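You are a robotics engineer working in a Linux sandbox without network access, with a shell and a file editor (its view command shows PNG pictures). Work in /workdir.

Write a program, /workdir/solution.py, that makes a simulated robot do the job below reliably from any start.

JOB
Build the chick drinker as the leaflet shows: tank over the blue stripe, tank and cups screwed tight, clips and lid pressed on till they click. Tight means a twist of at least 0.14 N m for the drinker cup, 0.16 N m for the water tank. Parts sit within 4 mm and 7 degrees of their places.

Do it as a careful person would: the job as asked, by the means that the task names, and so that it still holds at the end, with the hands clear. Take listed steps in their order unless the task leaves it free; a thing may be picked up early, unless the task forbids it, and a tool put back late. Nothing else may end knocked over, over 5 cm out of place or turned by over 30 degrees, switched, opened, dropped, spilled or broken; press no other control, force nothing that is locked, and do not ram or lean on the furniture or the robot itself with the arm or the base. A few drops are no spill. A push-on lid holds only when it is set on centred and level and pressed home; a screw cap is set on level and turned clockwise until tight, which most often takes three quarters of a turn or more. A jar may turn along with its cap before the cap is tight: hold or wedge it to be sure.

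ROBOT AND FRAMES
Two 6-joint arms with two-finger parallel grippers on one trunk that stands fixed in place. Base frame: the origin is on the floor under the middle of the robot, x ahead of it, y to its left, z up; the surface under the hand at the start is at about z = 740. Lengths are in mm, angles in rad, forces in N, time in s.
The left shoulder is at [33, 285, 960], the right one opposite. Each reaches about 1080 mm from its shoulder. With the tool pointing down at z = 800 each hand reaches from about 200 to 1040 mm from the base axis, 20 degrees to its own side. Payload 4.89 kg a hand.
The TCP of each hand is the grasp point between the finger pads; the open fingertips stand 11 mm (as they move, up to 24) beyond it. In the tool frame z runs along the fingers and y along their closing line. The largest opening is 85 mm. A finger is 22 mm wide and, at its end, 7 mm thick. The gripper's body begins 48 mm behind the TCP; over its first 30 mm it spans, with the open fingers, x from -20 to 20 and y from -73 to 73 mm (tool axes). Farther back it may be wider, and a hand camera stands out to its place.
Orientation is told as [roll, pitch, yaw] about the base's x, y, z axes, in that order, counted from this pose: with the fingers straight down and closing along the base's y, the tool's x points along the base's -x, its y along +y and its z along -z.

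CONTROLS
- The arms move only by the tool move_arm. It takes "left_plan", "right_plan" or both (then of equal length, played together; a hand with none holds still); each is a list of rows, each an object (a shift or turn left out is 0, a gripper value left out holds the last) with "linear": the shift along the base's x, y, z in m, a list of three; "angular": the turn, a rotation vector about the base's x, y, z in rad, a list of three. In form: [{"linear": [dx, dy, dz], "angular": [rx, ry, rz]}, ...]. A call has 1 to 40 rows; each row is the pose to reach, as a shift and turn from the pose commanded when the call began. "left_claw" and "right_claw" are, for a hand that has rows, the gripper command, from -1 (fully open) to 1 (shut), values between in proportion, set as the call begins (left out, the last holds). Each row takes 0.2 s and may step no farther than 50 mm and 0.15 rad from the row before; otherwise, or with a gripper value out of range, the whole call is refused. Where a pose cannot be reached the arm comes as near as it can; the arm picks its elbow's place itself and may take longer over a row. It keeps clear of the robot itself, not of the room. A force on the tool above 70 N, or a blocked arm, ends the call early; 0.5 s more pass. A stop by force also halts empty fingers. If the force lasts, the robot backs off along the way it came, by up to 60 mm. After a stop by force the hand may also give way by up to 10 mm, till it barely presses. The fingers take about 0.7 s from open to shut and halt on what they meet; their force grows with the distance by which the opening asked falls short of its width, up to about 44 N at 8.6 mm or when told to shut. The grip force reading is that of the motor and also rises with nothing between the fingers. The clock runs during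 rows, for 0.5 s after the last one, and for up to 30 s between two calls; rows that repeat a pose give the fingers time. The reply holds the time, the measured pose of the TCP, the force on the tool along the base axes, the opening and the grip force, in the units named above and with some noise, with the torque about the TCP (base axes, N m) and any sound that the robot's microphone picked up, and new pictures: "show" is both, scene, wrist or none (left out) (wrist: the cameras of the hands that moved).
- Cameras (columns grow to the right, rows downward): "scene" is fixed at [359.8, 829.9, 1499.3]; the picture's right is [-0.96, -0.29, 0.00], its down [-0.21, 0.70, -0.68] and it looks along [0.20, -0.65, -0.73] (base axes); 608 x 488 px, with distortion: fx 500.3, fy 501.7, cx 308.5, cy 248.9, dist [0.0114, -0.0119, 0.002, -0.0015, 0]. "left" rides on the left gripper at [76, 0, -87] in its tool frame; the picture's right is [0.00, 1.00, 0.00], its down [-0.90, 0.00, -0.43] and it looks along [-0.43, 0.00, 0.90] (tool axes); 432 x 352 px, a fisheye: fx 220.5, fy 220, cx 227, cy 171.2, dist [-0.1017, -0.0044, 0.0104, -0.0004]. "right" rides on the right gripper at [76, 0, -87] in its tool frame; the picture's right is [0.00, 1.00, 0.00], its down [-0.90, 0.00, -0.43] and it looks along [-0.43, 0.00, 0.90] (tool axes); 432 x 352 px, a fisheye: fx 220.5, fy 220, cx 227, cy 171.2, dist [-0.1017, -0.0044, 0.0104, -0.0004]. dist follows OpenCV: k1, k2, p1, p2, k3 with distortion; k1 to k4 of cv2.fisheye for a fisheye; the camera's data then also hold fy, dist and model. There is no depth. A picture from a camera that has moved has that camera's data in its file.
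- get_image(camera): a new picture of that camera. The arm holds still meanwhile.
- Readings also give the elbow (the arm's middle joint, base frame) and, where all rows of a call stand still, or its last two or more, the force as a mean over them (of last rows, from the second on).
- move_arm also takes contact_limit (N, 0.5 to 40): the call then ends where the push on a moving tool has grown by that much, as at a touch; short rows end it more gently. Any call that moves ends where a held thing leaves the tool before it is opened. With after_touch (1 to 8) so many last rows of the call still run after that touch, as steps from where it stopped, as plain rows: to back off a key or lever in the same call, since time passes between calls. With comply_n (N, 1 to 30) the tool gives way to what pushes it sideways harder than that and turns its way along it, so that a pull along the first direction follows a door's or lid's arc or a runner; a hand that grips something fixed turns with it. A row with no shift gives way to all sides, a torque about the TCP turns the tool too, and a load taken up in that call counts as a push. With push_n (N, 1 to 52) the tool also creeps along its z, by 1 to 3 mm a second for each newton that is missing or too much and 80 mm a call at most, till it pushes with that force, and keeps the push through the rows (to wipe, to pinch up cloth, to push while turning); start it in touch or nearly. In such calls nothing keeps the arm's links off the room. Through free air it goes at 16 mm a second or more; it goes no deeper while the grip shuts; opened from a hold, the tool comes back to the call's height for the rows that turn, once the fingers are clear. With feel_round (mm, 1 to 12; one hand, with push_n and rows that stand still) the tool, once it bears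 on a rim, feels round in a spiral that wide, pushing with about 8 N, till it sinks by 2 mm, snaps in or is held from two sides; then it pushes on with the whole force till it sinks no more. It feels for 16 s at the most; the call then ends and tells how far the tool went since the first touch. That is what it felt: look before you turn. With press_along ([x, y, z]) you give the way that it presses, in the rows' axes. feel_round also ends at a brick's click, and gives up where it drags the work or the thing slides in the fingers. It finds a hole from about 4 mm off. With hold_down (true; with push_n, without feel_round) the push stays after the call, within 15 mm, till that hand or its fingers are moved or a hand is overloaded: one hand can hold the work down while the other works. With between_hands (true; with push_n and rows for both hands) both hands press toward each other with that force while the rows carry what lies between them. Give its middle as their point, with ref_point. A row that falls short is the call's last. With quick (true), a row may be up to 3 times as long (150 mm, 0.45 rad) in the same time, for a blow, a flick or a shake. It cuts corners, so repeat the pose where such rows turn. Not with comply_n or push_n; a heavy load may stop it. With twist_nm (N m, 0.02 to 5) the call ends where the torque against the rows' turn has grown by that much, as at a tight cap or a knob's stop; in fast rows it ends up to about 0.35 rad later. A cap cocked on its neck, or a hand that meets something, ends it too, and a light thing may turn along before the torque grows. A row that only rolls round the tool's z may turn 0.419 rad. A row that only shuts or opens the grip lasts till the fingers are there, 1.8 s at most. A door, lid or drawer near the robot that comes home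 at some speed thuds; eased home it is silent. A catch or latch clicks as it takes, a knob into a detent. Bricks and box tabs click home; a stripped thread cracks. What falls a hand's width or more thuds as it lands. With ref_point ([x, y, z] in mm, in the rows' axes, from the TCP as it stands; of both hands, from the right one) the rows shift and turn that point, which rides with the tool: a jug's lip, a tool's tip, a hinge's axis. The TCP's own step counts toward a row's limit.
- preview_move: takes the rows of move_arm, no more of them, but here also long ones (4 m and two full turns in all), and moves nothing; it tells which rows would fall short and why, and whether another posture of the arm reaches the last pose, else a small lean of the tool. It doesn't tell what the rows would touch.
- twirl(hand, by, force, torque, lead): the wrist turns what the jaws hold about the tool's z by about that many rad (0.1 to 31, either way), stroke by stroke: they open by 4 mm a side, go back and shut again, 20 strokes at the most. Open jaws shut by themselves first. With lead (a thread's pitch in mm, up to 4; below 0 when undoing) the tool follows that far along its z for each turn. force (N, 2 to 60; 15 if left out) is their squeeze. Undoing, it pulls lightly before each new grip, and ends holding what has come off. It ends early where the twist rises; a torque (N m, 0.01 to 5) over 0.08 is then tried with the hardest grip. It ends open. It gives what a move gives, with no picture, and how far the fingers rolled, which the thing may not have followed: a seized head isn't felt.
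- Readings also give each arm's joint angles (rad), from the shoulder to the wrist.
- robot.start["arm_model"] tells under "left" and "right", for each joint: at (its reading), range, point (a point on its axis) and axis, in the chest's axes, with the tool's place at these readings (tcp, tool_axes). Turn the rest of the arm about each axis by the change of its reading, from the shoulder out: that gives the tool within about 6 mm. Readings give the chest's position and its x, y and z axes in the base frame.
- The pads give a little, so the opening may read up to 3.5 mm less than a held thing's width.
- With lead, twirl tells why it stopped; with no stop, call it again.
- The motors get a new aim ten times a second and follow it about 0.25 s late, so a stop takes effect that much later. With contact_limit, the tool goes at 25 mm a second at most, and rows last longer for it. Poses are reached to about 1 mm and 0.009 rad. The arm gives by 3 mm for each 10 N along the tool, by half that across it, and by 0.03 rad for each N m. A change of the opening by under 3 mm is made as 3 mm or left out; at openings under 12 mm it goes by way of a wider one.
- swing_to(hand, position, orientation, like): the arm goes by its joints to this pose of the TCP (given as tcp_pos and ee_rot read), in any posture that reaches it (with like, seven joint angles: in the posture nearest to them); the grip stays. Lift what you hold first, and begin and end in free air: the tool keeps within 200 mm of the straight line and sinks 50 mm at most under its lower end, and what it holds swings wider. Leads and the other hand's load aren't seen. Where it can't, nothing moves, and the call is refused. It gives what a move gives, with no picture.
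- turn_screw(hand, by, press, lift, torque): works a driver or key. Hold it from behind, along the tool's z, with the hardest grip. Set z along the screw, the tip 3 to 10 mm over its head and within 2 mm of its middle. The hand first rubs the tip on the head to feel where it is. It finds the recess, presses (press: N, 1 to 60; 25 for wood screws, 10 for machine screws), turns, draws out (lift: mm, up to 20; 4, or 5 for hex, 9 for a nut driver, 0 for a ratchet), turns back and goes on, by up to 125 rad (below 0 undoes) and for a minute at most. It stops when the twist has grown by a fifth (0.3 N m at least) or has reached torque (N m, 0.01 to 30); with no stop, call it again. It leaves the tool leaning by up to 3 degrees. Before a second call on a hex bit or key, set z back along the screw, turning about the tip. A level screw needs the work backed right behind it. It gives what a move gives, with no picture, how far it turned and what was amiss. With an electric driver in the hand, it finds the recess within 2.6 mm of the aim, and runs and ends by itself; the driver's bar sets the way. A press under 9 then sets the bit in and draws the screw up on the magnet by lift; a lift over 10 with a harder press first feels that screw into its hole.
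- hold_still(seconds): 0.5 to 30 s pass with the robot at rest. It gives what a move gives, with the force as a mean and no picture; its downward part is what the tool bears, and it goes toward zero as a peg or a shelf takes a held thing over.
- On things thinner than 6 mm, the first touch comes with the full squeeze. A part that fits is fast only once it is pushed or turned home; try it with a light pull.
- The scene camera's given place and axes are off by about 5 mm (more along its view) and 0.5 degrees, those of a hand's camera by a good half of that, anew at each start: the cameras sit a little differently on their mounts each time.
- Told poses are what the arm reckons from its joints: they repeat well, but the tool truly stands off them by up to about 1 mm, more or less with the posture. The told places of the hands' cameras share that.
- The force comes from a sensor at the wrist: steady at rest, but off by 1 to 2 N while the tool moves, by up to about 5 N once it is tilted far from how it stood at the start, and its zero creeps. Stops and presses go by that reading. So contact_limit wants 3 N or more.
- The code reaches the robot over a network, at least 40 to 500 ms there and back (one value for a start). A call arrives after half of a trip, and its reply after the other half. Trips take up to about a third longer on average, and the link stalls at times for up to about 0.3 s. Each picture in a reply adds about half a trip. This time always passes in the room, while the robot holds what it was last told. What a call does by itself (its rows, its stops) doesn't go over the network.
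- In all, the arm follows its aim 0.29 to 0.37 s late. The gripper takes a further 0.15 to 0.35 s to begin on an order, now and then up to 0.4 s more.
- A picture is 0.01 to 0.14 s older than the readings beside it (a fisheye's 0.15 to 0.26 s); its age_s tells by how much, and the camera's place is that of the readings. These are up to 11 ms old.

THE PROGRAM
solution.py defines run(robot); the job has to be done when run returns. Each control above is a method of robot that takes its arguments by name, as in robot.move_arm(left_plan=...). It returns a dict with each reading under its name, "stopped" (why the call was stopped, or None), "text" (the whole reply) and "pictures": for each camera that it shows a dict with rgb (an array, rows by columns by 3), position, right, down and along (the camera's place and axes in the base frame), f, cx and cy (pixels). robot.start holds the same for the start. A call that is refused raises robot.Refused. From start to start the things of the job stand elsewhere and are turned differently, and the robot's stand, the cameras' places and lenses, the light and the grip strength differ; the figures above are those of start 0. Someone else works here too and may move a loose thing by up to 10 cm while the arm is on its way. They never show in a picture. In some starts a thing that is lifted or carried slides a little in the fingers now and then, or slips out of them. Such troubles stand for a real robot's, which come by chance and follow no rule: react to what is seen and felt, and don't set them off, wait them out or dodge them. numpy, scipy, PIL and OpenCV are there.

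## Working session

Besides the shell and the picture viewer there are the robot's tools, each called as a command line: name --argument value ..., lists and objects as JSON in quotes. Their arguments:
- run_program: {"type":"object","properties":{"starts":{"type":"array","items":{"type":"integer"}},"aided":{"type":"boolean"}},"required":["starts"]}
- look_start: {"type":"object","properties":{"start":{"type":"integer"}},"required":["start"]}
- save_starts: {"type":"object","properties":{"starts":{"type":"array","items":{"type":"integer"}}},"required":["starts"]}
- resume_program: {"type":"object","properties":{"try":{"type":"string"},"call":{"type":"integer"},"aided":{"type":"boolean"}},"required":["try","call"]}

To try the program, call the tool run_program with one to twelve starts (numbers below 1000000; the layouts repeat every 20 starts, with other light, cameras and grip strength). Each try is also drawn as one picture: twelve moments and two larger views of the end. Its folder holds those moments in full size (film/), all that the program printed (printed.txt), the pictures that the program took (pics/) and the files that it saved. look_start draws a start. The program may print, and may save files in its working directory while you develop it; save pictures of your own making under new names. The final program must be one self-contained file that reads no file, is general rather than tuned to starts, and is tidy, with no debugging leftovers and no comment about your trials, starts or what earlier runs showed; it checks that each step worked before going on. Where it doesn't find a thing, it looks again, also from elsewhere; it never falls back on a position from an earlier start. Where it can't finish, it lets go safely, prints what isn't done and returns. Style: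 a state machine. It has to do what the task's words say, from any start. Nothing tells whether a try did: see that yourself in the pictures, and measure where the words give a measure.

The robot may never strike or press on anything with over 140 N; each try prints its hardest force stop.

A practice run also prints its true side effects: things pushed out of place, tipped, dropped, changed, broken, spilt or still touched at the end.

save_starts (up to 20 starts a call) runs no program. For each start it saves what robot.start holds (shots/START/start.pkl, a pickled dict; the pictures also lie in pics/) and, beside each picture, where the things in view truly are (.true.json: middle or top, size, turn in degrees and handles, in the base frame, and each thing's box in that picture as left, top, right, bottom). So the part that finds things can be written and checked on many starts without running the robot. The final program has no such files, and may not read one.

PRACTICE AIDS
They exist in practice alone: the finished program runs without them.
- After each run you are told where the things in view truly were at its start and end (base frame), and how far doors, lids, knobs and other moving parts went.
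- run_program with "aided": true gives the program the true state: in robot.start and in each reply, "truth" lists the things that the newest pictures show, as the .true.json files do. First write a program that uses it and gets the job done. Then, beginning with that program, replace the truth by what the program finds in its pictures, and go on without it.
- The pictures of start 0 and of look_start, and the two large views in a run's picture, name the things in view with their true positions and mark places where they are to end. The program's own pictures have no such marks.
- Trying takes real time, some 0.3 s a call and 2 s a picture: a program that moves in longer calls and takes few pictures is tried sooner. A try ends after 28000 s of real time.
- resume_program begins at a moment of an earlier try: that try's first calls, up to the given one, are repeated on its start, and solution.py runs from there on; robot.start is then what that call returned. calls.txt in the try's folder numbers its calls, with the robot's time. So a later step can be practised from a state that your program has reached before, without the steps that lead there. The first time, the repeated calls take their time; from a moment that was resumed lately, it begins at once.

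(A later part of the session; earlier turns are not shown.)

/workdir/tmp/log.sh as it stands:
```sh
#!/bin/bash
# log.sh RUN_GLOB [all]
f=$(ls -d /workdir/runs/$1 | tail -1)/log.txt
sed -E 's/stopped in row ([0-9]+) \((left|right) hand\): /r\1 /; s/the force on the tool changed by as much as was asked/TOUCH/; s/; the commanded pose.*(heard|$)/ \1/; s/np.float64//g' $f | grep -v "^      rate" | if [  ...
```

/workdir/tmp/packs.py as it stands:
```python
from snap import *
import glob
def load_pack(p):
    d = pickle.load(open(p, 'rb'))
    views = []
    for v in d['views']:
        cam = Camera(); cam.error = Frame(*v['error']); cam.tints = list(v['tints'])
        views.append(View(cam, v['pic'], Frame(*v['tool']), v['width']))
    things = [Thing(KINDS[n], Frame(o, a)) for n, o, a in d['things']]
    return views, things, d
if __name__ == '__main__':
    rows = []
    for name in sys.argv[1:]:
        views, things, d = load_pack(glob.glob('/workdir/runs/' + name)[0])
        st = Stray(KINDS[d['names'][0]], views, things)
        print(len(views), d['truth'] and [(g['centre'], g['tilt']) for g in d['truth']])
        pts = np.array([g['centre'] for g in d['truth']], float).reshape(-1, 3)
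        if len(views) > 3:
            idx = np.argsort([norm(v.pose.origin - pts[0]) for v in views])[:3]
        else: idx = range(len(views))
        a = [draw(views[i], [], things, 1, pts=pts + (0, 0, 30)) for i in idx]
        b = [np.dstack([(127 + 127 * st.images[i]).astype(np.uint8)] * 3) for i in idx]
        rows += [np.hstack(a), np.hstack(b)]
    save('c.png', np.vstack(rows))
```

```bash
cd /workdir; tmp/log.sh 036_start100 all | cut -c1-200 | grep -n -E "^INJECT plug" ; tmp/log.sh 036_start100 all | cut -c1-200 | awk '/^INJECT plug/{p=1} p{print; n++} n>400{exit}' | grep -v -E "picture|route" | sed -n 22,100p
```

```text
508:INJECT plug [-1.  0.  0.] <651.4 63.6 776.8 y3.116 t-0.800>
      places 0.91 [655.  89. 757.] 0.41 [707. 102. 936.] 0.34 [334.  15. 751.] 0.13 [764.  48. 962.]
  truths [('plug', [661.0, 92.0, 752.0], -171.0, 0)] suspects [('plug', array([654.98,  89.47, 757.29])), ('plug', array([707.42, 102.26, 936.33])), ('plug', array([333.91,  15.41, 751.42]))]
INSPECT plug
    #348 820s l <613.1 53.0 1029.5 y0.729 t-0.004> w85.3 F [ 0.1 -0.7  0.9] T [0.11 0.01 0.02]  
    #349 823s l <614.3 53.2 817.2 y0.730 t-0.004> w85.3 F [-0.6 -0.7  0.9] T [ 0.09 -0.08  0.02]  
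    #351 826s l <617.9 129.5 817.3 y-0.827 t-0.004> w85.3 F [-0.1 -0.5  0.6] T [ 0.08 -0.03  0.04]  
    #353 828s l <617.5 129.9 896.9 y-0.827 t-0.002> w85.3 F [-0.5 -0.8 -0.7] T [ 0.13 -0.07  0.01]  
    #354 832s l <708.4 102.0 897.3 y-2.906 t-0.002> w85.3 F [-0.7 -1.2  0.5] T [ 0.13 -0.09  0.03]  
  truths [('plug', [661.0, 92.0, 752.0], -171.0, 0)] suspects [654.98  89.47 757.29]
      places 0.99 [652.  90. 753.] 0.87 [697.  99. 834.] 0.05 [720. 140. 818.] -0.08 [721.  74. 808.]
  identified 1.25 plug<667.6 92.6 757.3 y-2.981 t1.377> [655.93  90.92 759.66]
INSPECT plug
PLAN plug
  pick left plug<491.5 535.3 740.0 y-2.730 t0.000> Grip(width=24, tips=5, along=10, turn=0.0, give=0.0) <482.3 531.3 768.3 y0.411 t-0.000> score 28.3 spot None
APPROACH plug
    #356 840s l <591.2 326.0 896.8 y-1.183 t-0.005> w37.9 F [-0.4 -1.7  0.9] T [ 0.26 -0.06  0.03]  
    #357 844s l <482.4 531.5 897.2 y0.407 t-0.006> w37.9 F [-1.1 -1.8  0.7] T [ 0.25 -0.15  0.03]  
    #358 845s l <482.2 531.1 835.9 y0.415 t-0.007> w37.9 F [-1.1 -0.3  1. ] T [ 0.07 -0.17  0.03]  
  truth plug<492.0 535.5 740.0 y-2.728 t0.000> off [-0.99 -0.55  0.  ] yaw -156.0 tilt 0
PLAN plug
  pick left plug<492.0 535.5 740.0 y-2.728 t0.000> Grip(width=24, tips=5, along=10, turn=0.0, give=0.0) <482.9 531.4 768.3 y0.414 t-0.000> score 39.5 spot None
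GRASP plug
    #360 847s l <483.1 531.8 810.6 y0.415 t-0.004> w37.9 F [-1.3 -0.6  0.3] T [ 0.09 -0.16  0.02]  
    #361 848s l <482.7 531.1 810.8 y0.407 t-0.006> w37.9 F [-1.1 -1.   0.3] T [ 0.13 -0.14  0.02]  
    #362 850s l <482.8 531.4 768.0 y0.407 t-0.006> w37.9 F [-0.4 -1.1 -0.1] T [ 0.17 -0.05  0.05] {'contact_limit': 8} 
    #363 852s l <482.8 531.4 768.0 y0.407 t-0.006> w24.4 F [-0.4 -1.   0.1] T [ 0.18 -0.04  0.06]  
    #364 854s l <482.8 531.1 835.5 y0.415 t-0.004> w24.4 F [-0.2 -1.  -0.1] T [ 0.15 -0.01  0.01]  
ALIGN plug
    #365 855s l <483.0 531.1 885.4 y0.415 t-0.003> w23.9 F [-1.5 -1.6 -0.2] T [ 0.2  -0.22  0.  ]  
    #366 858s l <607.4 278.1 885.2 y0.991 t-0.003> w23.9 F [-0.6 -0.7 -0.1] T [ 0.08 -0.04  0.01]  
    #367 862s l <732.2 25.4 885.4 y1.566 t-0.004> w23.9 F [-0.4 -0.7  0. ] T [ 0.11 -0.02 -0.01]  
  held 0.37 slide 0.5 (0.37)
  stand 0.63 <733.3 178.9 740.0 y-1.575 t0.000> [0.19 0.19 0.  ]
  truth stand<733.3 178.9 740.0 y-1.575 t0.000> off [-0.69 -1.09  0.  ] yaw -90.0 tilt 0
  truth plug<731.9 36.0 857.0 y-1.576 t0.004> off [-1.09 -1.01 -0.96] yaw -91.0 tilt 1
INSERT plug
    #369 864s l <733.1 -12.9 884.9 y1.566 t-0.007> w23.9 F [-0.8 -1.2  0.6] T [ 0.17 -0.12  0.03]  
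    #370 865s l <732.2 -14.2 884.8 y1.566 t-0.006> w23.9 F [-0.7 -0.3 -0.5] T [ 0.04 -0.08  0.03]  
    #371 871s l <732.2 -14.1 822.8 y1.566 t-0.006> w23.9 F [ 0.  -1.1  0.9] T [0.16 0.02 0.03] {'contact_limit': 5} 
    #372 872s l <733.1 -13.3 822.9 y1.566 t-0.004> w23.9 F [ 0.3 -1.4  0.2] T [0.2  0.06 0.01]  
    #373 873s l <732.5 -14.3 822.9 y1.566 t-0.004> w23.9 F [ 0.5 -0.5  0.6] T [0.08 0.08 0.01]  
    #374 875s l <732.3 -5.5 822.8 y1.566 t-0.004> w23.9 F [-0.3 -0.8 -0.7] T [ 0.16 -0.02  0.02] {'contact_limit': 4} r7 TOUCH 
  short 12.6 aside [12.56  0.25  0.2 ]
  held 0.29 slide -0.3 (0.29)
    #376 894s l <736.7 8.7 822.7 y1.578 t-0.023> w23.9 F [-3.6 -9.8  0.6] T [ 0.01 -0.04  0.15] {'push_n': 8, 'feel_round': 3, 'press_along': [0.003937841566002228, 0.9999922466718466, 0.0]}  the left
    #377 896s l <733.4 -11.2 822.8 y1.562 t-0.013> w23.9 F [-0.7 -1.3 -0.5] T [ 0.18 -0.12  0.  ]  
    #378 898s l <732.1 -13.9 885.4 y1.562 t-0.003> w23.9 F [-0.4 -0.7 -0.2] T [ 0.09 -0.05  0.02]  
ALIGN plug
    #379 899s l <732.9 26.1 884.6 y1.571 t-0.006> w23.9 F [-0.1 -1.   0.8] T [ 0.13 -0.02  0.01]  
  held 0.41 slide 0.3 (0.41)
  stand 0.62 <734.6 180.7 740.0 y-1.572 t0.000> [1.71 1.79 0.  ]
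  truth stand<734.6 180.7 740.0 y-1.572 t0.000> off [-1.35 -1.3   0.  ] yaw -90.0 tilt 0
  truth plug<732.8 36.8 856.8 y-1.571 t0.006> off [-1.21 -1.21 -0.15] yaw -90.0 tilt 1
INSERT plug
    #381 901s l <734.3 -12.7 885.3 y1.569 t-0.008> w23.9 F [-0.7 -1.7  0.5] T [ 0.26 -0.07  0.03]  
    #382 902s l <734.4 -12.3 884.0 y1.571 t-0.001> w23.9 F [-0.6 -1.1 -0.5] T [ 0.18 -0.07  0.01]  
    #383 908s l <734.0 -13.1 823.2 y1.571 t-0.001> w23.9 F [-1.4 -0.6  0.9] T [ 0.1  -0.22  0.04] {'contact_limit': 5} 
    #384 910s l <734.6 -12.1 823.2 y1.571 t-0.001> w23.9 F [-1.2 -0.6  0.7] T [ 0.09 -0.18  0.03]  
    #385 911s l <734.1 -12.6 823.1 y1.562 t-0.002> w23.9 F [-0.4 -0.6  0.3] T [ 0.11 -0.08  0.02]  
    #386 914s l <734.4 9.2 822.7 y1.562 t-0.003> w23.9 F [-0.2 -2.4  0. ] T [ 0.07 -0.05  0.02] {'contact_limit': 4} 
    #387 915s l <734.4 9.2 822.7 y1.562 t-0.003> w23.9 F [-0.3 -1.6 -0.1] T [ 0.03 -0.05  0.01] {'contact_limit': 3.5} r4 TOUCH 
  short -0.8 aside [-0.8  -0.08  0.3 ]
RELEASE plug
    #388 917s l <734.4 9.1 822.7 y1.562 t-0.003> w38.8 F [-0.4 -0.6 -0.3] T [ 0.09 -0.06  0.01]  
    #389 918s l <734.1 9.3 891.2 y1.562 t-0.003> w38.8 F [-0.3 -0.4 -0.1] T [ 0.06 -0.04  0.01]  
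  truth plug<734.4 18.4 795.0 y-1.573 t0.000> off [-1.63 -1.57 -0.  ] yaw -90.0 tilt 3
  confirm 1.32 colour 0.74 [-0.3  -0.25  0.  ]
PLAN plug
  pick right plug<667.6 92.6 757.3 y-2.981 t1.377> Grip(width=24, tips=5, along=10, turn=0.0, give=0.0) <644.3 90.1 769.5 y0.160 t-0.470> score -2.3 spot <560.0 180.0 740.0 y-1.047 t0.000>
APPROACH plug
    #391 920s l <734.5 9.3 1059.5 y1.562 t-0.002> w38.8 F [ 0.  -1.  -0.8] T [0.13 0.02 0.03]  
    #392 924s l <439.5 580.1 1060.5 y0.004 t-0.004> w38.8 F [-0.1 -1.6 -0.3] T [ 0.25 -0.01  0.02]  
    #393 929s r <613.4 91.7 1059.1 y0.161 t-0.469> w37.7 F [-0.5 -0.8 -1.4] T [ 0.11 -0.17  0.09]  
    #394 931s r <614.1 91.6 830.3 y0.159 t-0.474> w37.7 F [-0.3 -0.7 -1.1] T [ 0.09 -0.14  0.07]  
  truth plug<667.6 92.6 757.3 y-2.981 t1.377> off [-5.07 -1.08  7.66] yaw -171.0 tilt 0
PLAN plug
  pick right plug<667.6 92.6 757.3 y-2.981 t1.377> Grip(width=24, tips=5, along=10, turn=0.0, give=0.0) <644.3 90.1 769.5 y0.160 t-0.470> score 1.0 spot <560.0 180.0 740.0 y-1.047 t0.000>
GRASP plug
    #396 933s r <624.5 90.6 807.2 y0.158 t-0.470> w37.7 F [-0.4 -0.8 -0.5] T [ 0.11 -0.1   0.08]  
```

```bash
cd /workdir; tmp/log.sh 036_start100 all | cut -c1-200 | awk '/#396 /{p=1} p{print; n++} n>50{exit}' | grep -v -E "picture|route"; ls runs/036_start100/inspect*; ls runs/036_start100/pics | grep -E "^(35[0-9]|40[0-9]|41[0-9])_.*png"
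```

```text
    #396 933s r <624.5 90.6 807.2 y0.158 t-0.470> w37.7 F [-0.4 -0.8 -0.5] T [ 0.11 -0.1   0.08]  
    #397 934s r <625.2 91.3 806.6 y0.158 t-0.470> w37.7 F [ 0.2 -0.9 -0.5] T [ 0.11 -0.03  0.08]  
    #398 937s r <644.4 90.4 769.8 y0.158 t-0.470> w37.7 F [ 0.2 -0.6 -0.7] T [ 0.08 -0.04  0.07] {'contact_limit': 8} 
    #399 938s r <644.4 90.4 769.8 y0.158 t-0.470> w23.9 F [ 0.1 -0.7 -0.5] T [ 0.09 -0.03  0.08]  
    #400 940s r <613.6 90.8 830.0 y0.170 t-0.468> w23.9 F [ 0.6 -0.4 -1.5] T [ 0.06 -0.03  0.04]  
SET_DOWN plug
    #401 944s r <556.2 187.3 829.9 y2.087 t-0.922> w23.9 F [ 1.5 -1.4 -0.7] T [ 0.18  0.12 -0.06]  
    #402 945s r <555.9 186.7 825.6 y2.098 t-0.913> w23.9 F [ 0.7  0.3 -0.9] T [ 0.02  0.05 -0.06]  
  held 0.39 slide -0.4 (0.39)
  truth plug<560.1 180.0 799.9 y-1.044 t0.004> off [-2.87  4.01  5.92] yaw -60.0 tilt 79
    #404 949s r <556.4 187.0 778.0 y2.096 t-0.913> w23.9 F [1.  0.2 1.1] T [ 0.1   0.08 -0.06] {'contact_limit': 6} r10 TOUCH 
TROUBLE the plug did not come to rest on the table
RECOVER plug
    #405 950s r <556.2 186.7 845.9 y2.098 t-0.913> w23.9 F [ 0.6  0.6 -1.5] T [-0.08  0.01 -0.09]  
SET_DOWN plug
    #406 952s r <405.7 186.6 846.4 y2.093 t-0.913> w23.9 F [ 1.5 -0.5 -0.5] T [ 0.1   0.15 -0.1 ]  
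    #407 954s r <406.5 186.1 824.9 y2.093 t-0.914> w23.9 F [ 0.4  0.2 -0.5] T [ 0.05  0.03 -0.04]  
  held 0.56 slide 1.3 (0.56)
  truth plug<410.2 179.4 799.7 y-1.049 t0.004> off [-2.79  4.34  6.65] yaw -61.0 tilt 79
    #409 957s r <406.1 186.7 778.0 y2.095 t-0.914> w23.9 F [ 0.1 -0.2  0.6] T [-0.04 -0.04  0.  ] {'contact_limit': 6} r10 TOUCH 
TROUBLE the plug did not come to rest on the table
RECOVER plug
    #410 959s r <405.9 187.0 846.4 y2.095 t-0.913> w23.9 F [ 1.1 -0.3 -1. ] T [ 0.04  0.07 -0.09]  
SET_DOWN plug
    #411 961s r <375.9 66.9 846.2 y2.096 t-0.918> w23.9 F [ 1.2 -0.1 -0.5] T [ 0.08  0.13 -0.11]  
    #412 962s r <375.8 67.0 824.8 y2.094 t-0.918> w23.9 F [ 0.7 -0.1 -0.3] T [ 0.09  0.08 -0.05]  
  held 0.49 slide 1.1 (0.49)
  truth plug<379.7 60.3 799.8 y-1.047 t0.005> off [-3.3   4.36  5.78] yaw -59.0 tilt 79
    #414 965s r <376.6 66.9 778.4 y2.096 t-0.920> w23.9 F [ 0.3 -0.1  1.4] T [0.08 0.01 0.  ] {'contact_limit': 6} r10 TOUCH 
TROUBLE the plug did not come to rest on the table
RECOVER plug
    #415 967s r <376.3 66.9 845.9 y2.094 t-0.918> w23.9 F [ 0.1 -0.1 -1.8] T [-0.06 -0.06 -0.01]  
SET_DOWN plug
    #416 969s r <380.1 -51.8 846.4 y1.575 t-0.915> w23.9 F [0.5 0.9 0.2] T [ 0.08  0.1  -0.07]  
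    #417 970s r <379.9 -52.8 825.0 y1.566 t-0.918> w23.9 F [-0.1  0.1 -0.1] T [0.11 0.05 0.01]  
  held 0.44 slide -0.6 (0.44)
  truth plug<379.8 -60.8 799.8 y-1.576 t0.002> off [-1.2   5.27  5.77] yaw -90.0 tilt 79
    #419 974s r <380.5 -52.4 778.2 y1.565 t-0.920> w23.9 F [-0.1  0.4  1.5] T [0.1  0.04 0.  ] {'contact_limit': 6} r10 TOUCH 
TROUBLE the plug did not come to rest on the table
RECOVER plug
    #420 975s r <380.3 -52.4 846.1 y1.566 t-0.918> w23.9 F [ 0.7  1.1 -0.8] T [-0.05  0.12 -0.11]  
SET_DOWN plug
    #421 978s r <563.4 -83.7 846.0 y1.046 t-0.915> w23.9 F [-0.9  0.9  0.8] T [ 0.13 -0.08  0.1 ]  
    #422 979s r <564.8 -82.3 825.4 y1.047 t-0.915> w23.9 F [-0.5  0.8  1.1] T [ 0.17 -0.06  0.06]  
  held 0.48 slide 2.5 (0.42)
  truth plug<561.3 -88.9 797.6 y-2.095 t0.001> off [1.32 4.06 3.61] yaw -119.0 tilt 79
runs/036_start100/inspect084.pkl
runs/036_start100/inspect107.pkl
runs/036_start100/inspect150.pkl
runs/036_start100/inspect177.pkl
runs/036_start100/inspect246.pkl
runs/036_start100/inspect355.pkl
402_left.png
411_left.png
418_left.png
```

```bash
cd /workdir; tmp/log.sh 036_start103 all | cut -c1-330 | grep -B16 -A8 -m1 "TROUBLE the right arm fell short"; echo; tmp/log.sh 036_start106 all | cut -c1-330 | grep -B8 -A8 -m1 "TROUBLE the right arm fell short";  echo; tmp/log.sh 036_start103 all | cut -c1-250 | grep -B12 -A6 -m1 "TROUBLE the left arm was stopped"
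```

```text
    #1037 picture [-0.25  0.79 -0.82]
    #1038 2660s l <319.3 230.2 929.9 y0.415 t-0.004> w85.2 F [0.3 0.3 1. ] T [-0.04  0.06 -0.04]  
    #1039 picture [-0.5   0.53 -0.47]
    #1040 2665s l <373.7 307.5 930.2 y-1.663 t-0.003> w85.2 F [-0.4 -0.2  0.5] T [ 0.   -0.08 -0.04]  
    #1041 picture [-0.12  0.52 -0.45]
  truths [('tank', [368.0, 252.0, 767.0], 90.0, 90)] suspects [368.77 252.53 776.51]
      places 0.99 [369. 254. 772.] 0.71 [349. 317. 874.] 0.44 [437. 224. 868.]
  identified 1.78 tank<438.1 253.2 768.5 y0.002 t1.578> [368.09 253.06 767.97]
INSPECT tank
PLAN tank
  pick right tank<438.1 253.2 768.5 y0.002 t1.578> Grip(width=54, tips=112, along=0.0, turn=0.0, give=0.0) <310.3 253.0 776.3 y-3.140 t-0.793> score 4.4 spot <410.0 240.0 741.2 y-1.571 t0.085>
APPROACH tank
    #1042 2675s l <373.8 307.6 1060.0 y-1.663 t-0.002> w85.2 F [0.  0.1 0.2] T [-0.04  0.   -0.06]  
    #1043 2678s l <440.6 580.1 1059.6 y0.000 t-0.006> w85.2 F [-0.3 -0.2  1. ] T [ 0.   -0.07 -0.04]  
    #1044 2682s r <346.9 -146.5 1058.8 y1.636 t-0.417> w67.7 F [ 2.2 -0.3 -0.3] T [ 0.05  0.31 -0.1 ]  
    #1045 2684s r <300.6 71.5 1059.1 y2.453 t-0.625> w67.7 F [1.9 0.4 0.1] T [-0.01  0.21 -0.09]   right hand out of reach, approached as far as the arm can: row 7 (row 7: the arm would meet the other arm; short by 16.0 mm and 0.052 rad)
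TROUBLE the right arm fell short
RECOVER tank
    #1046 2685s r <300.6 71.3 1059.2 y2.453 t-0.623> w67.7 F [1.4 0.4 0. ] T [-0.03  0.16 -0.08]   right hand out of reach, approached as far as the arm can: row 1 (row 1: the arm would meet the other arm; short by 17.0 mm and 0.0 rad)
TROUBLE the right arm fell short
RECOVER tank
    #1047 2686s r <300.6 71.3 1059.2 y2.453 t-0.623> w67.7 F [1.6 0.3 0.1] T [-0.01  0.18 -0.09]   right hand out of reach, approached as far as the arm can: row 1 (row 1: the arm would meet the other arm; short by 17.0 mm and 0.0 rad)
TROUBLE the right arm fell short
RECOVER tank
    #1048 2688s r <300.6 71.3 1059.2 y2.453 t-0.623> w67.7 F [1.4 0.4 0.2] T [-0.01  0.17 -0.08]   right hand out of reach, approached as far as the arm can: row 1 (row 1: the arm would meet the other arm; short by 17.0 mm and 0.0 rad)

INSPECT clip
PLAN clip
  pick right clip<498.4 300.8 748.0 y2.630 t1.572> Grip(width=45, tips=5, along=0.0, turn=0.0, give=0.0) <475.7 313.7 766.3 y2.630 t-0.656> score 0.1 spot <380.0 270.0 741.5 y2.094 t0.216>
APPROACH clip
    #289 709s l <506.9 354.9 1060.1 y-2.034 t-0.004> w85.2 F [-0.6 -0.1  0.6] T [ 0.04 -0.07  0.01]  
    #290 714s l <440.1 580.3 1060.0 y-0.000 t-0.007> w85.2 F [-0.5 -0.4  0.5] T [ 0.08 -0.08  0.  ]  
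    #291 719s r <435.7 327.5 1060.0 y2.626 t-0.658> w59.3 F [ 0.8  0.3 -0.6] T [-0.01  0.03 -0.03]  
    #292 721s r <440.0 333.8 844.5 y2.631 t-0.658> w59.3 F [ 0.6  0.5 -0.5] T [-0.04  0.04 -0.04]   right hand out of reach, approached as far as the arm can: row 6 (row 6: the arm would meet the other arm; short by 24.0 mm and 0.0 rad)
TROUBLE the right arm fell short
RECOVER clip
    #293 723s r <439.8 333.5 912.4 y2.632 t-0.656> w59.3 F [ 0.9  0.4 -1.1] T [-0.06  0.02 -0.06]  
PLAN clip
  pick left clip<498.4 300.8 748.0 y2.630 t1.572> Grip(width=45, tips=5, along=0.0, turn=0.0, give=0.0) <478.5 312.1 766.8 y-0.512 t-0.525> score 4.2 spot <500.0 300.0 740.0 y-2.094 t0.000>
APPROACH clip
    #294 725s r <435.8 326.6 1060.1 y2.633 t-0.656> w59.3 F [ 1.   0.5 -1.2] T [-0.08  0.03 -0.06]  
    #295 730s r <440.3 -579.9 1059.7 y0.002 t-0.005> w59.3 F [-0.3  0.2 -0.5] T [ 0.   -0.05  0.01]  
    #296 732s l <449.1 329.0 1059.9 y-0.502 t-0.520> w59.3 F [0.4 0.6 1.2] T [ 0.01  0.15 -0.06]  

GRASP pipe
    #133 361s l <831.3 287.5 812.4 y1.369 t-0.002> w36.0 F [-0.7  0.   0.3] T [ 0.02 -0.08 -0.02]  
    #134 362s l <830.7 286.8 812.7 y1.369 t-0.002> w36.4 F [-0.1 -0.2  0.2] T [ 0.05  0.   -0.01]  
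    #135 365s l <831.1 287.2 770.7 y1.369 t-0.002> w36.0 F [-0.5  0.1  0.2] T [ 0.   -0.07 -0.01] {'contact_limit': 8} 
    #136 366s l <831.0 287.0 770.9 y1.369 t-0.010> w21.9 F [-0.4  0.1  0.4] T [ 0.13 -0.1  -0.05]  
  escape [ 8.49 -8.49  0.  ]
    #137 368s l <839.1 278.9 774.0 y1.369 t-0.008> w21.9 F [-0.1  0.3 -1.1] T [-0.06  0.01 -0.04]  
    #138 370s l <839.9 278.4 839.4 y1.360 t-0.004> w0.0 F [-0.2  0.2  0.3] T [-0.01 -0.01 -0.04]  r4 the held thing left the tool 
TROUBLE the pipe has left the fingers
RECOVER pipe
  dropped pipe<839.9 278.5 808.5 y1.360 t0.004> last held [839.07 278.93 774.05]
    #139 371s l <839.8 278.4 852.7 y1.361 t-0.002> w0.0 F [-0.1  0.1  0. ] T [ 0.    0.01 -0.03]  r1 the held thing left the tool 
TROUBLE the left arm was stopped: r1 the held thing left the tool 
RECOVER pipe
    #140 372s l <839.9 278.4 920.4 y1.361 t-0.002> w0.0 F [0.  0.2 0. ] T [-0.03  0.03 -0.02]  
PLAN pipe
SEARCH pipe
    #141 374s l <839.7 278.5 1030.1 y1.361 t-0.007> w85.2 F [-0.2 -0.4 -0.1] T [ 0.06 -0.05 -0.04]  
    #142 376s l <865.9 230.0 1030.1 y2.070 t-0.005> w85.2 F [-0.5  0.6  0.4] T [-0.08 -0.07 -0.02]  
```

```bash
cd /workdir; tmp/log.sh 036_start106 all | cut -c1-200 | grep -B12 -A12 -m1 "TROUBLE the stand"; ls runs/036_start106/*lost*; ls runs/036_start105/inspect*; tmp/log.sh 036_start105 | tail -8 | cut -c1-200; cat tmp/snap.py | head -40; cat tmp/t_stray.py
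```

```text
    #397 928s l <565.5 318.5 947.4 y-2.275 t-0.499> w24.0 F [ 1.1  0.  -0.1] T [0.02 0.21 0.04]  
    #398 932s l <626.3 224.4 947.7 y-0.355 t-0.506> w24.0 F [-0.4  0.5 -0.1] T [-0.08 -0.03  0.04]  
    #399 935s l <685.5 130.2 948.3 y1.571 t-0.503> w24.0 F [-0.3  0.  -1. ] T [ 0.   -0.02  0.04]  
    #400 937s l <685.0 130.0 886.8 y1.572 t-0.499> w24.0 F [-0.4  0.2 -0.2] T [ 0.02 -0.03  0.04]  
    #401 picture [-0.32 -1.05 -0.57]
  held 0.95 slide -0.1 (0.95)
  stand 0.36 <687.2 280.6 740.0 y-1.540 t0.000> [7.39 0.45 0.  ]
  truth stand<687.2 280.6 740.0 y-1.540 t0.000> off [2.25 0.57 0.  ] yaw -90.0 tilt 0
  truth plug<685.3 132.2 856.3 y-1.570 t0.001> off [ 0.26  0.16 -0.75] yaw -91.0 tilt 1
    #402 940s l <685.0 129.5 996.7 y1.571 t-0.499> w24.0 F [-1.1  0.4  0.1] T [ 0.03 -0.13  0.09]  
    #403 941s l <685.2 129.5 996.5 y1.572 t-0.499> w24.0 F [-1.   0.3  0. ] T [ 0.04 -0.12  0.08]  
    #404 picture [-0.52 -0.65 -0.67]
TROUBLE the stand is not where it was
RECOVER plug
    #405 946s l <685.1 130.5 1064.3 y1.572 t-0.499> w24.0 F [-1.   0.5 -0.9] T [-0.05 -0.1   0.07]  
SET_DOWN plug
    #406 949s l <409.4 57.5 1064.2 y1.572 t-0.499> w24.0 F [-0.9  0.5 -0.4] T [ 0.   -0.1   0.08]  
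    #407 952s l <410.7 57.8 830.6 y1.572 t-0.499> w24.0 F [-0.7  0.1  0. ] T [ 0.07 -0.08  0.05]  
    #408 picture [-0.42 -0.85 -0.77]
  held 1.07 slide -0.2 (1.07)
  truth plug<410.8 60.1 800.2 y-1.570 t0.001> off [-0.24  0.06  0.15] yaw -90.0 tilt 1
    #409 956s l <409.8 56.7 780.6 y1.572 t-0.499> w24.0 F [-1.1  0.3 -0.4] T [ 0.01 -0.13  0.1 ] {'contact_limit': 6} 
    #410 958s l <410.2 57.5 770.3 y1.572 t-0.499> w24.0 F [-1.1  0.2  0.7] T [ 0.   -0.15  0.1 ] {'contact_limit': 4} r8 TOUCH 
    #411 960s l <410.2 57.5 770.3 y1.572 t-0.499> w37.7 F [-1.3  0.1 -0.5] T [ 0.01 -0.14  0.1 ]  
    #412 962s l <409.8 90.0 830.0 y1.572 t-0.499> w37.7 F [-1.  -0.1 -0.9] T [ 0.01 -0.12  0.08]  
runs/036_start106/s401_lost_plug.pkl
runs/036_start105/inspect085.pkl
runs/036_start105/inspect109.pkl
runs/036_start105/inspect143.pkl
INSPECT pipe
  truths [('pipe', [753.0, 269.0, 755.0], 91.0, 0)] suspects [752.31 266.99 764.68]
      places 0.98 [754. 275. 769.] 0.65 [676. 335. 875.] 0.53 [699. 310. 846.] 0.34 [698. 360. 837.]
  identified 1.50 pipe<751.8 269.5 740.0 y1.584 t0.000> [751.81 269.52 755.  ]
INSPECT pipe
PLAN pipe
SHOVE pipe
FINISH pipe
import sys, pickle, os
os.chdir('/workdir/tmp'); sys.path.insert(0,'/workdir/tmp')
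from dev import *
def load(path):
    d = pickle.load(open(path,'rb'))
    cam = Camera(); cam.error = Frame(*d['error']); cam.tints = list(d['tints'])
    view = View(cam, d['pic'], Frame(*d['tool']), d['width'])
    things = [Thing(KINDS[n], Frame(o,a)) for n,o,a,h in d['things']]
    held = None
    for t,(n,o,a,h) in zip(things,d['things']):
        if h>=0: t.attach(things[h])
        if h==-2: held = t
    return view, things, held, d
def draw(view, roots, things, scale=3, crop=None, pts=None):
    img = cv2.resize(view.lens['rgb'], None, fx=scale, fy=scale, interpolation=cv2.INTER_CUBIC)
    for r in roots:
        o = Outline(view, r, things)
        if len(o):
            for p,h in zip(o.pixels, o.hits()):
                cv2.circle(img, tuple(np.round(((p+0.5)*scale-0.5)*16).astype(int)), 20, (0,255,0) if h else (255,0,0), -1, cv2.LINE_AA, 4)
    if pts is not None:
        for p in view.project(pts)[0]:
            cv2.circle(img, tuple(np.round(((p+0.5)*scale-0.5)*16).astype(int)), 20, (255,0,255), -1, cv2.LINE_AA, 4)
    if crop: img = img[crop[1]*scale:crop[3]*scale, crop[0]*scale:crop[2]*scale]
    return img
def save(name, img): cv2.imwrite('/workdir/tmp/'+name, img[...,::-1])
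from drops import *
from packs import load_pack
import dev, time
dev.log = lambda *a: 0
def mkworld(things, d=None):
    world = World(); world.things = [t for t in things if t.pose.origin[2] < 900 or t.kind.name in ('strainer', 'lid')]
    if d and 'table' in d: w = d['table']; world.table = Box(w[:2], w[2:], (739, 740))
    else:
        x, y, _ = world.all('stand')[0].pose.origin
        world.table = Box((x - 455, x + 415), (y - 630, y + 630), (739, 740))
    X, Y = np.meshgrid(np.arange(200, 1300, 5.), np.arange(-620, 900, 5.)); world.bare = X, Y, np.ones(X.shape)
    return world
def mkplanner(world):
    class R: start = pickle.load(open('/workdir/shots/0/start.pkl', 'rb'))
    return Planner(world, [Arm(R, s, []) for s in ('right', 'left')])
def wide_test(name, views, world, kind, g, lead):
    c = np.array(g['centre'])
    pl = Stray(kind, views, world).places(window_round(lead, 400) if len(views) < 5 else world.window, lead)
    rank = [i for i, q in enumerate(pl) if norm((q - c)[:2]) < 35]
    print(name, kind.name, 'wide', len(pl), rank, (pl[rank[0]] - c).round() if rank else c)
rows = []
def close_test(name, views, world, kind, g, lead):
    t0 = time.time(); scores = []
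    dev.log = lambda *a: scores.append(a[0].split()[-1]) if 'identified' in a[0] else 0
    part = world.identify(views, kind, lead)
    if g is None: print(name, kind.name, 'NEGATIVE', scores, part); return
    c = np.array(g['centre'])
    if not part: print(name, kind.name, 'NOT FOUND', scores, g['tilt']); return
    print(name, kind.name, 'fit', scores, (part.middle - c).round(1), 'tilt %d/%d' % (np.degrees(part.pose.tilt), g['tilt']), '%.1fs' % (time.time() - t0), end=' ')
    if not part.stands:
        planner = mkplanner(world)
        seat = next(s for s in leaflet_steps(world.all('stand')[0]) if s.part == kind.name)
        pk = planner.relay(part, planner.deliveries(part, seat))
        print('->', pk and (pk.arm.side, pk.grip.width, 'score %.0f' % pk.score, 'lean %.2f' % pk.tool.lean, 'tilt %.2f' % pk.spot.tilt, 'lean %.2f' % (pk.spot * pk.hold.inverse()).lean), end='')
    print()
    row = []
    for v in (views * 3)[:3]:
        v.lens['rgb'] = (255*(v.lens['rgb']/255)**0.7).astype(np.uint8)
        c0 = v.project(c)[0].astype(int); x0 = int(np.clip(c0[0]-35, 0, 432-70)); y0 = int(np.clip(c0[1]-35, 0, 352-70))
        row.append(draw(v, [part], world.things, 2, (x0, y0, x0+70, y0+70)))
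    rows.append(np.hstack(row))
if __name__ == '__main__':
  for pat in sys.argv[1:]:
    for p in sorted(glob.glob('/workdir/runs/' + pat)):
        name = p[14:-4].replace('start', '')
        if '/drop' in p:
            wide, close, things, kind, g, lead = load_drop(p)
            wide_test(name, wide, mkworld(things), kind, g, lead)
            close_test(name, close, mkworld(things), kind, g, np.array(g['centre']) + (10, -10, 0))
        else:
            views, things, d = load_pack(p)
            if '/search' in p:
                for g in d['truth']: wide_test(name, views, mkworld(things, d), KINDS[g['name'].split()[-1]], g, d['lead'])
            elif views:
                g = [g for g in d['truth'] if norm((g['centre'] - d['place'])[:2]) < 60]
                close_test(name, views, mkworld(things, d), KINDS[d['names'][0]], g[0] if g else None, d['place'])
  if rows:
    while len(rows) % 4: rows.append(0*rows[0])
    save('c.png', np.vstack([np.hstack(rows[i:i+4]) for i in range(0, len(rows), 4)]))
```

```bash
cd /workdir; ls; wc -l src/*.py; cat build.sh; cat tmp/ed.py
```

```text
__pycache__
build.sh
pics
runs
shots
solution.py
src
start0
tmp
   462 src/a_geometry.py
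   659 src/b_vision.py
   637 src/c_arm.py
   591 src/d_job.py
  2349 total
#!/bin/bash
# build.sh dev|final : joins src/*.py into solution.py; final drops the #DBG lines
cd /workdir
cat src/[a-e]_*.py > tmp/dev.py
if [ "$1" = final ]; then printf '%s\n' "$(grep -v '#DBG' tmp/dev.py)" > solution.py; elif [ "$1" = dev ]; then cp tmp/dev.py solution.py; fi
def sub(path, old, new):
    s = open(path).read()
    assert s.count(old) == 1, (path, old, s.count(old))
    open(path, 'w').write(s.replace(old, new))
def between(path, start, end, new):
    s = open(path).read()
    assert s.count(start) == 1, (start, s.count(start))
    i = s.index(start); j = s.index(end, i + 1)
    open(path, 'w').write(s[:i] + new + s[j:])
A, B, C, D = ['/workdir/src/%s.py' % n for n in ('a_geometry', 'b_vision', 'c_arm', 'd_job')]
```

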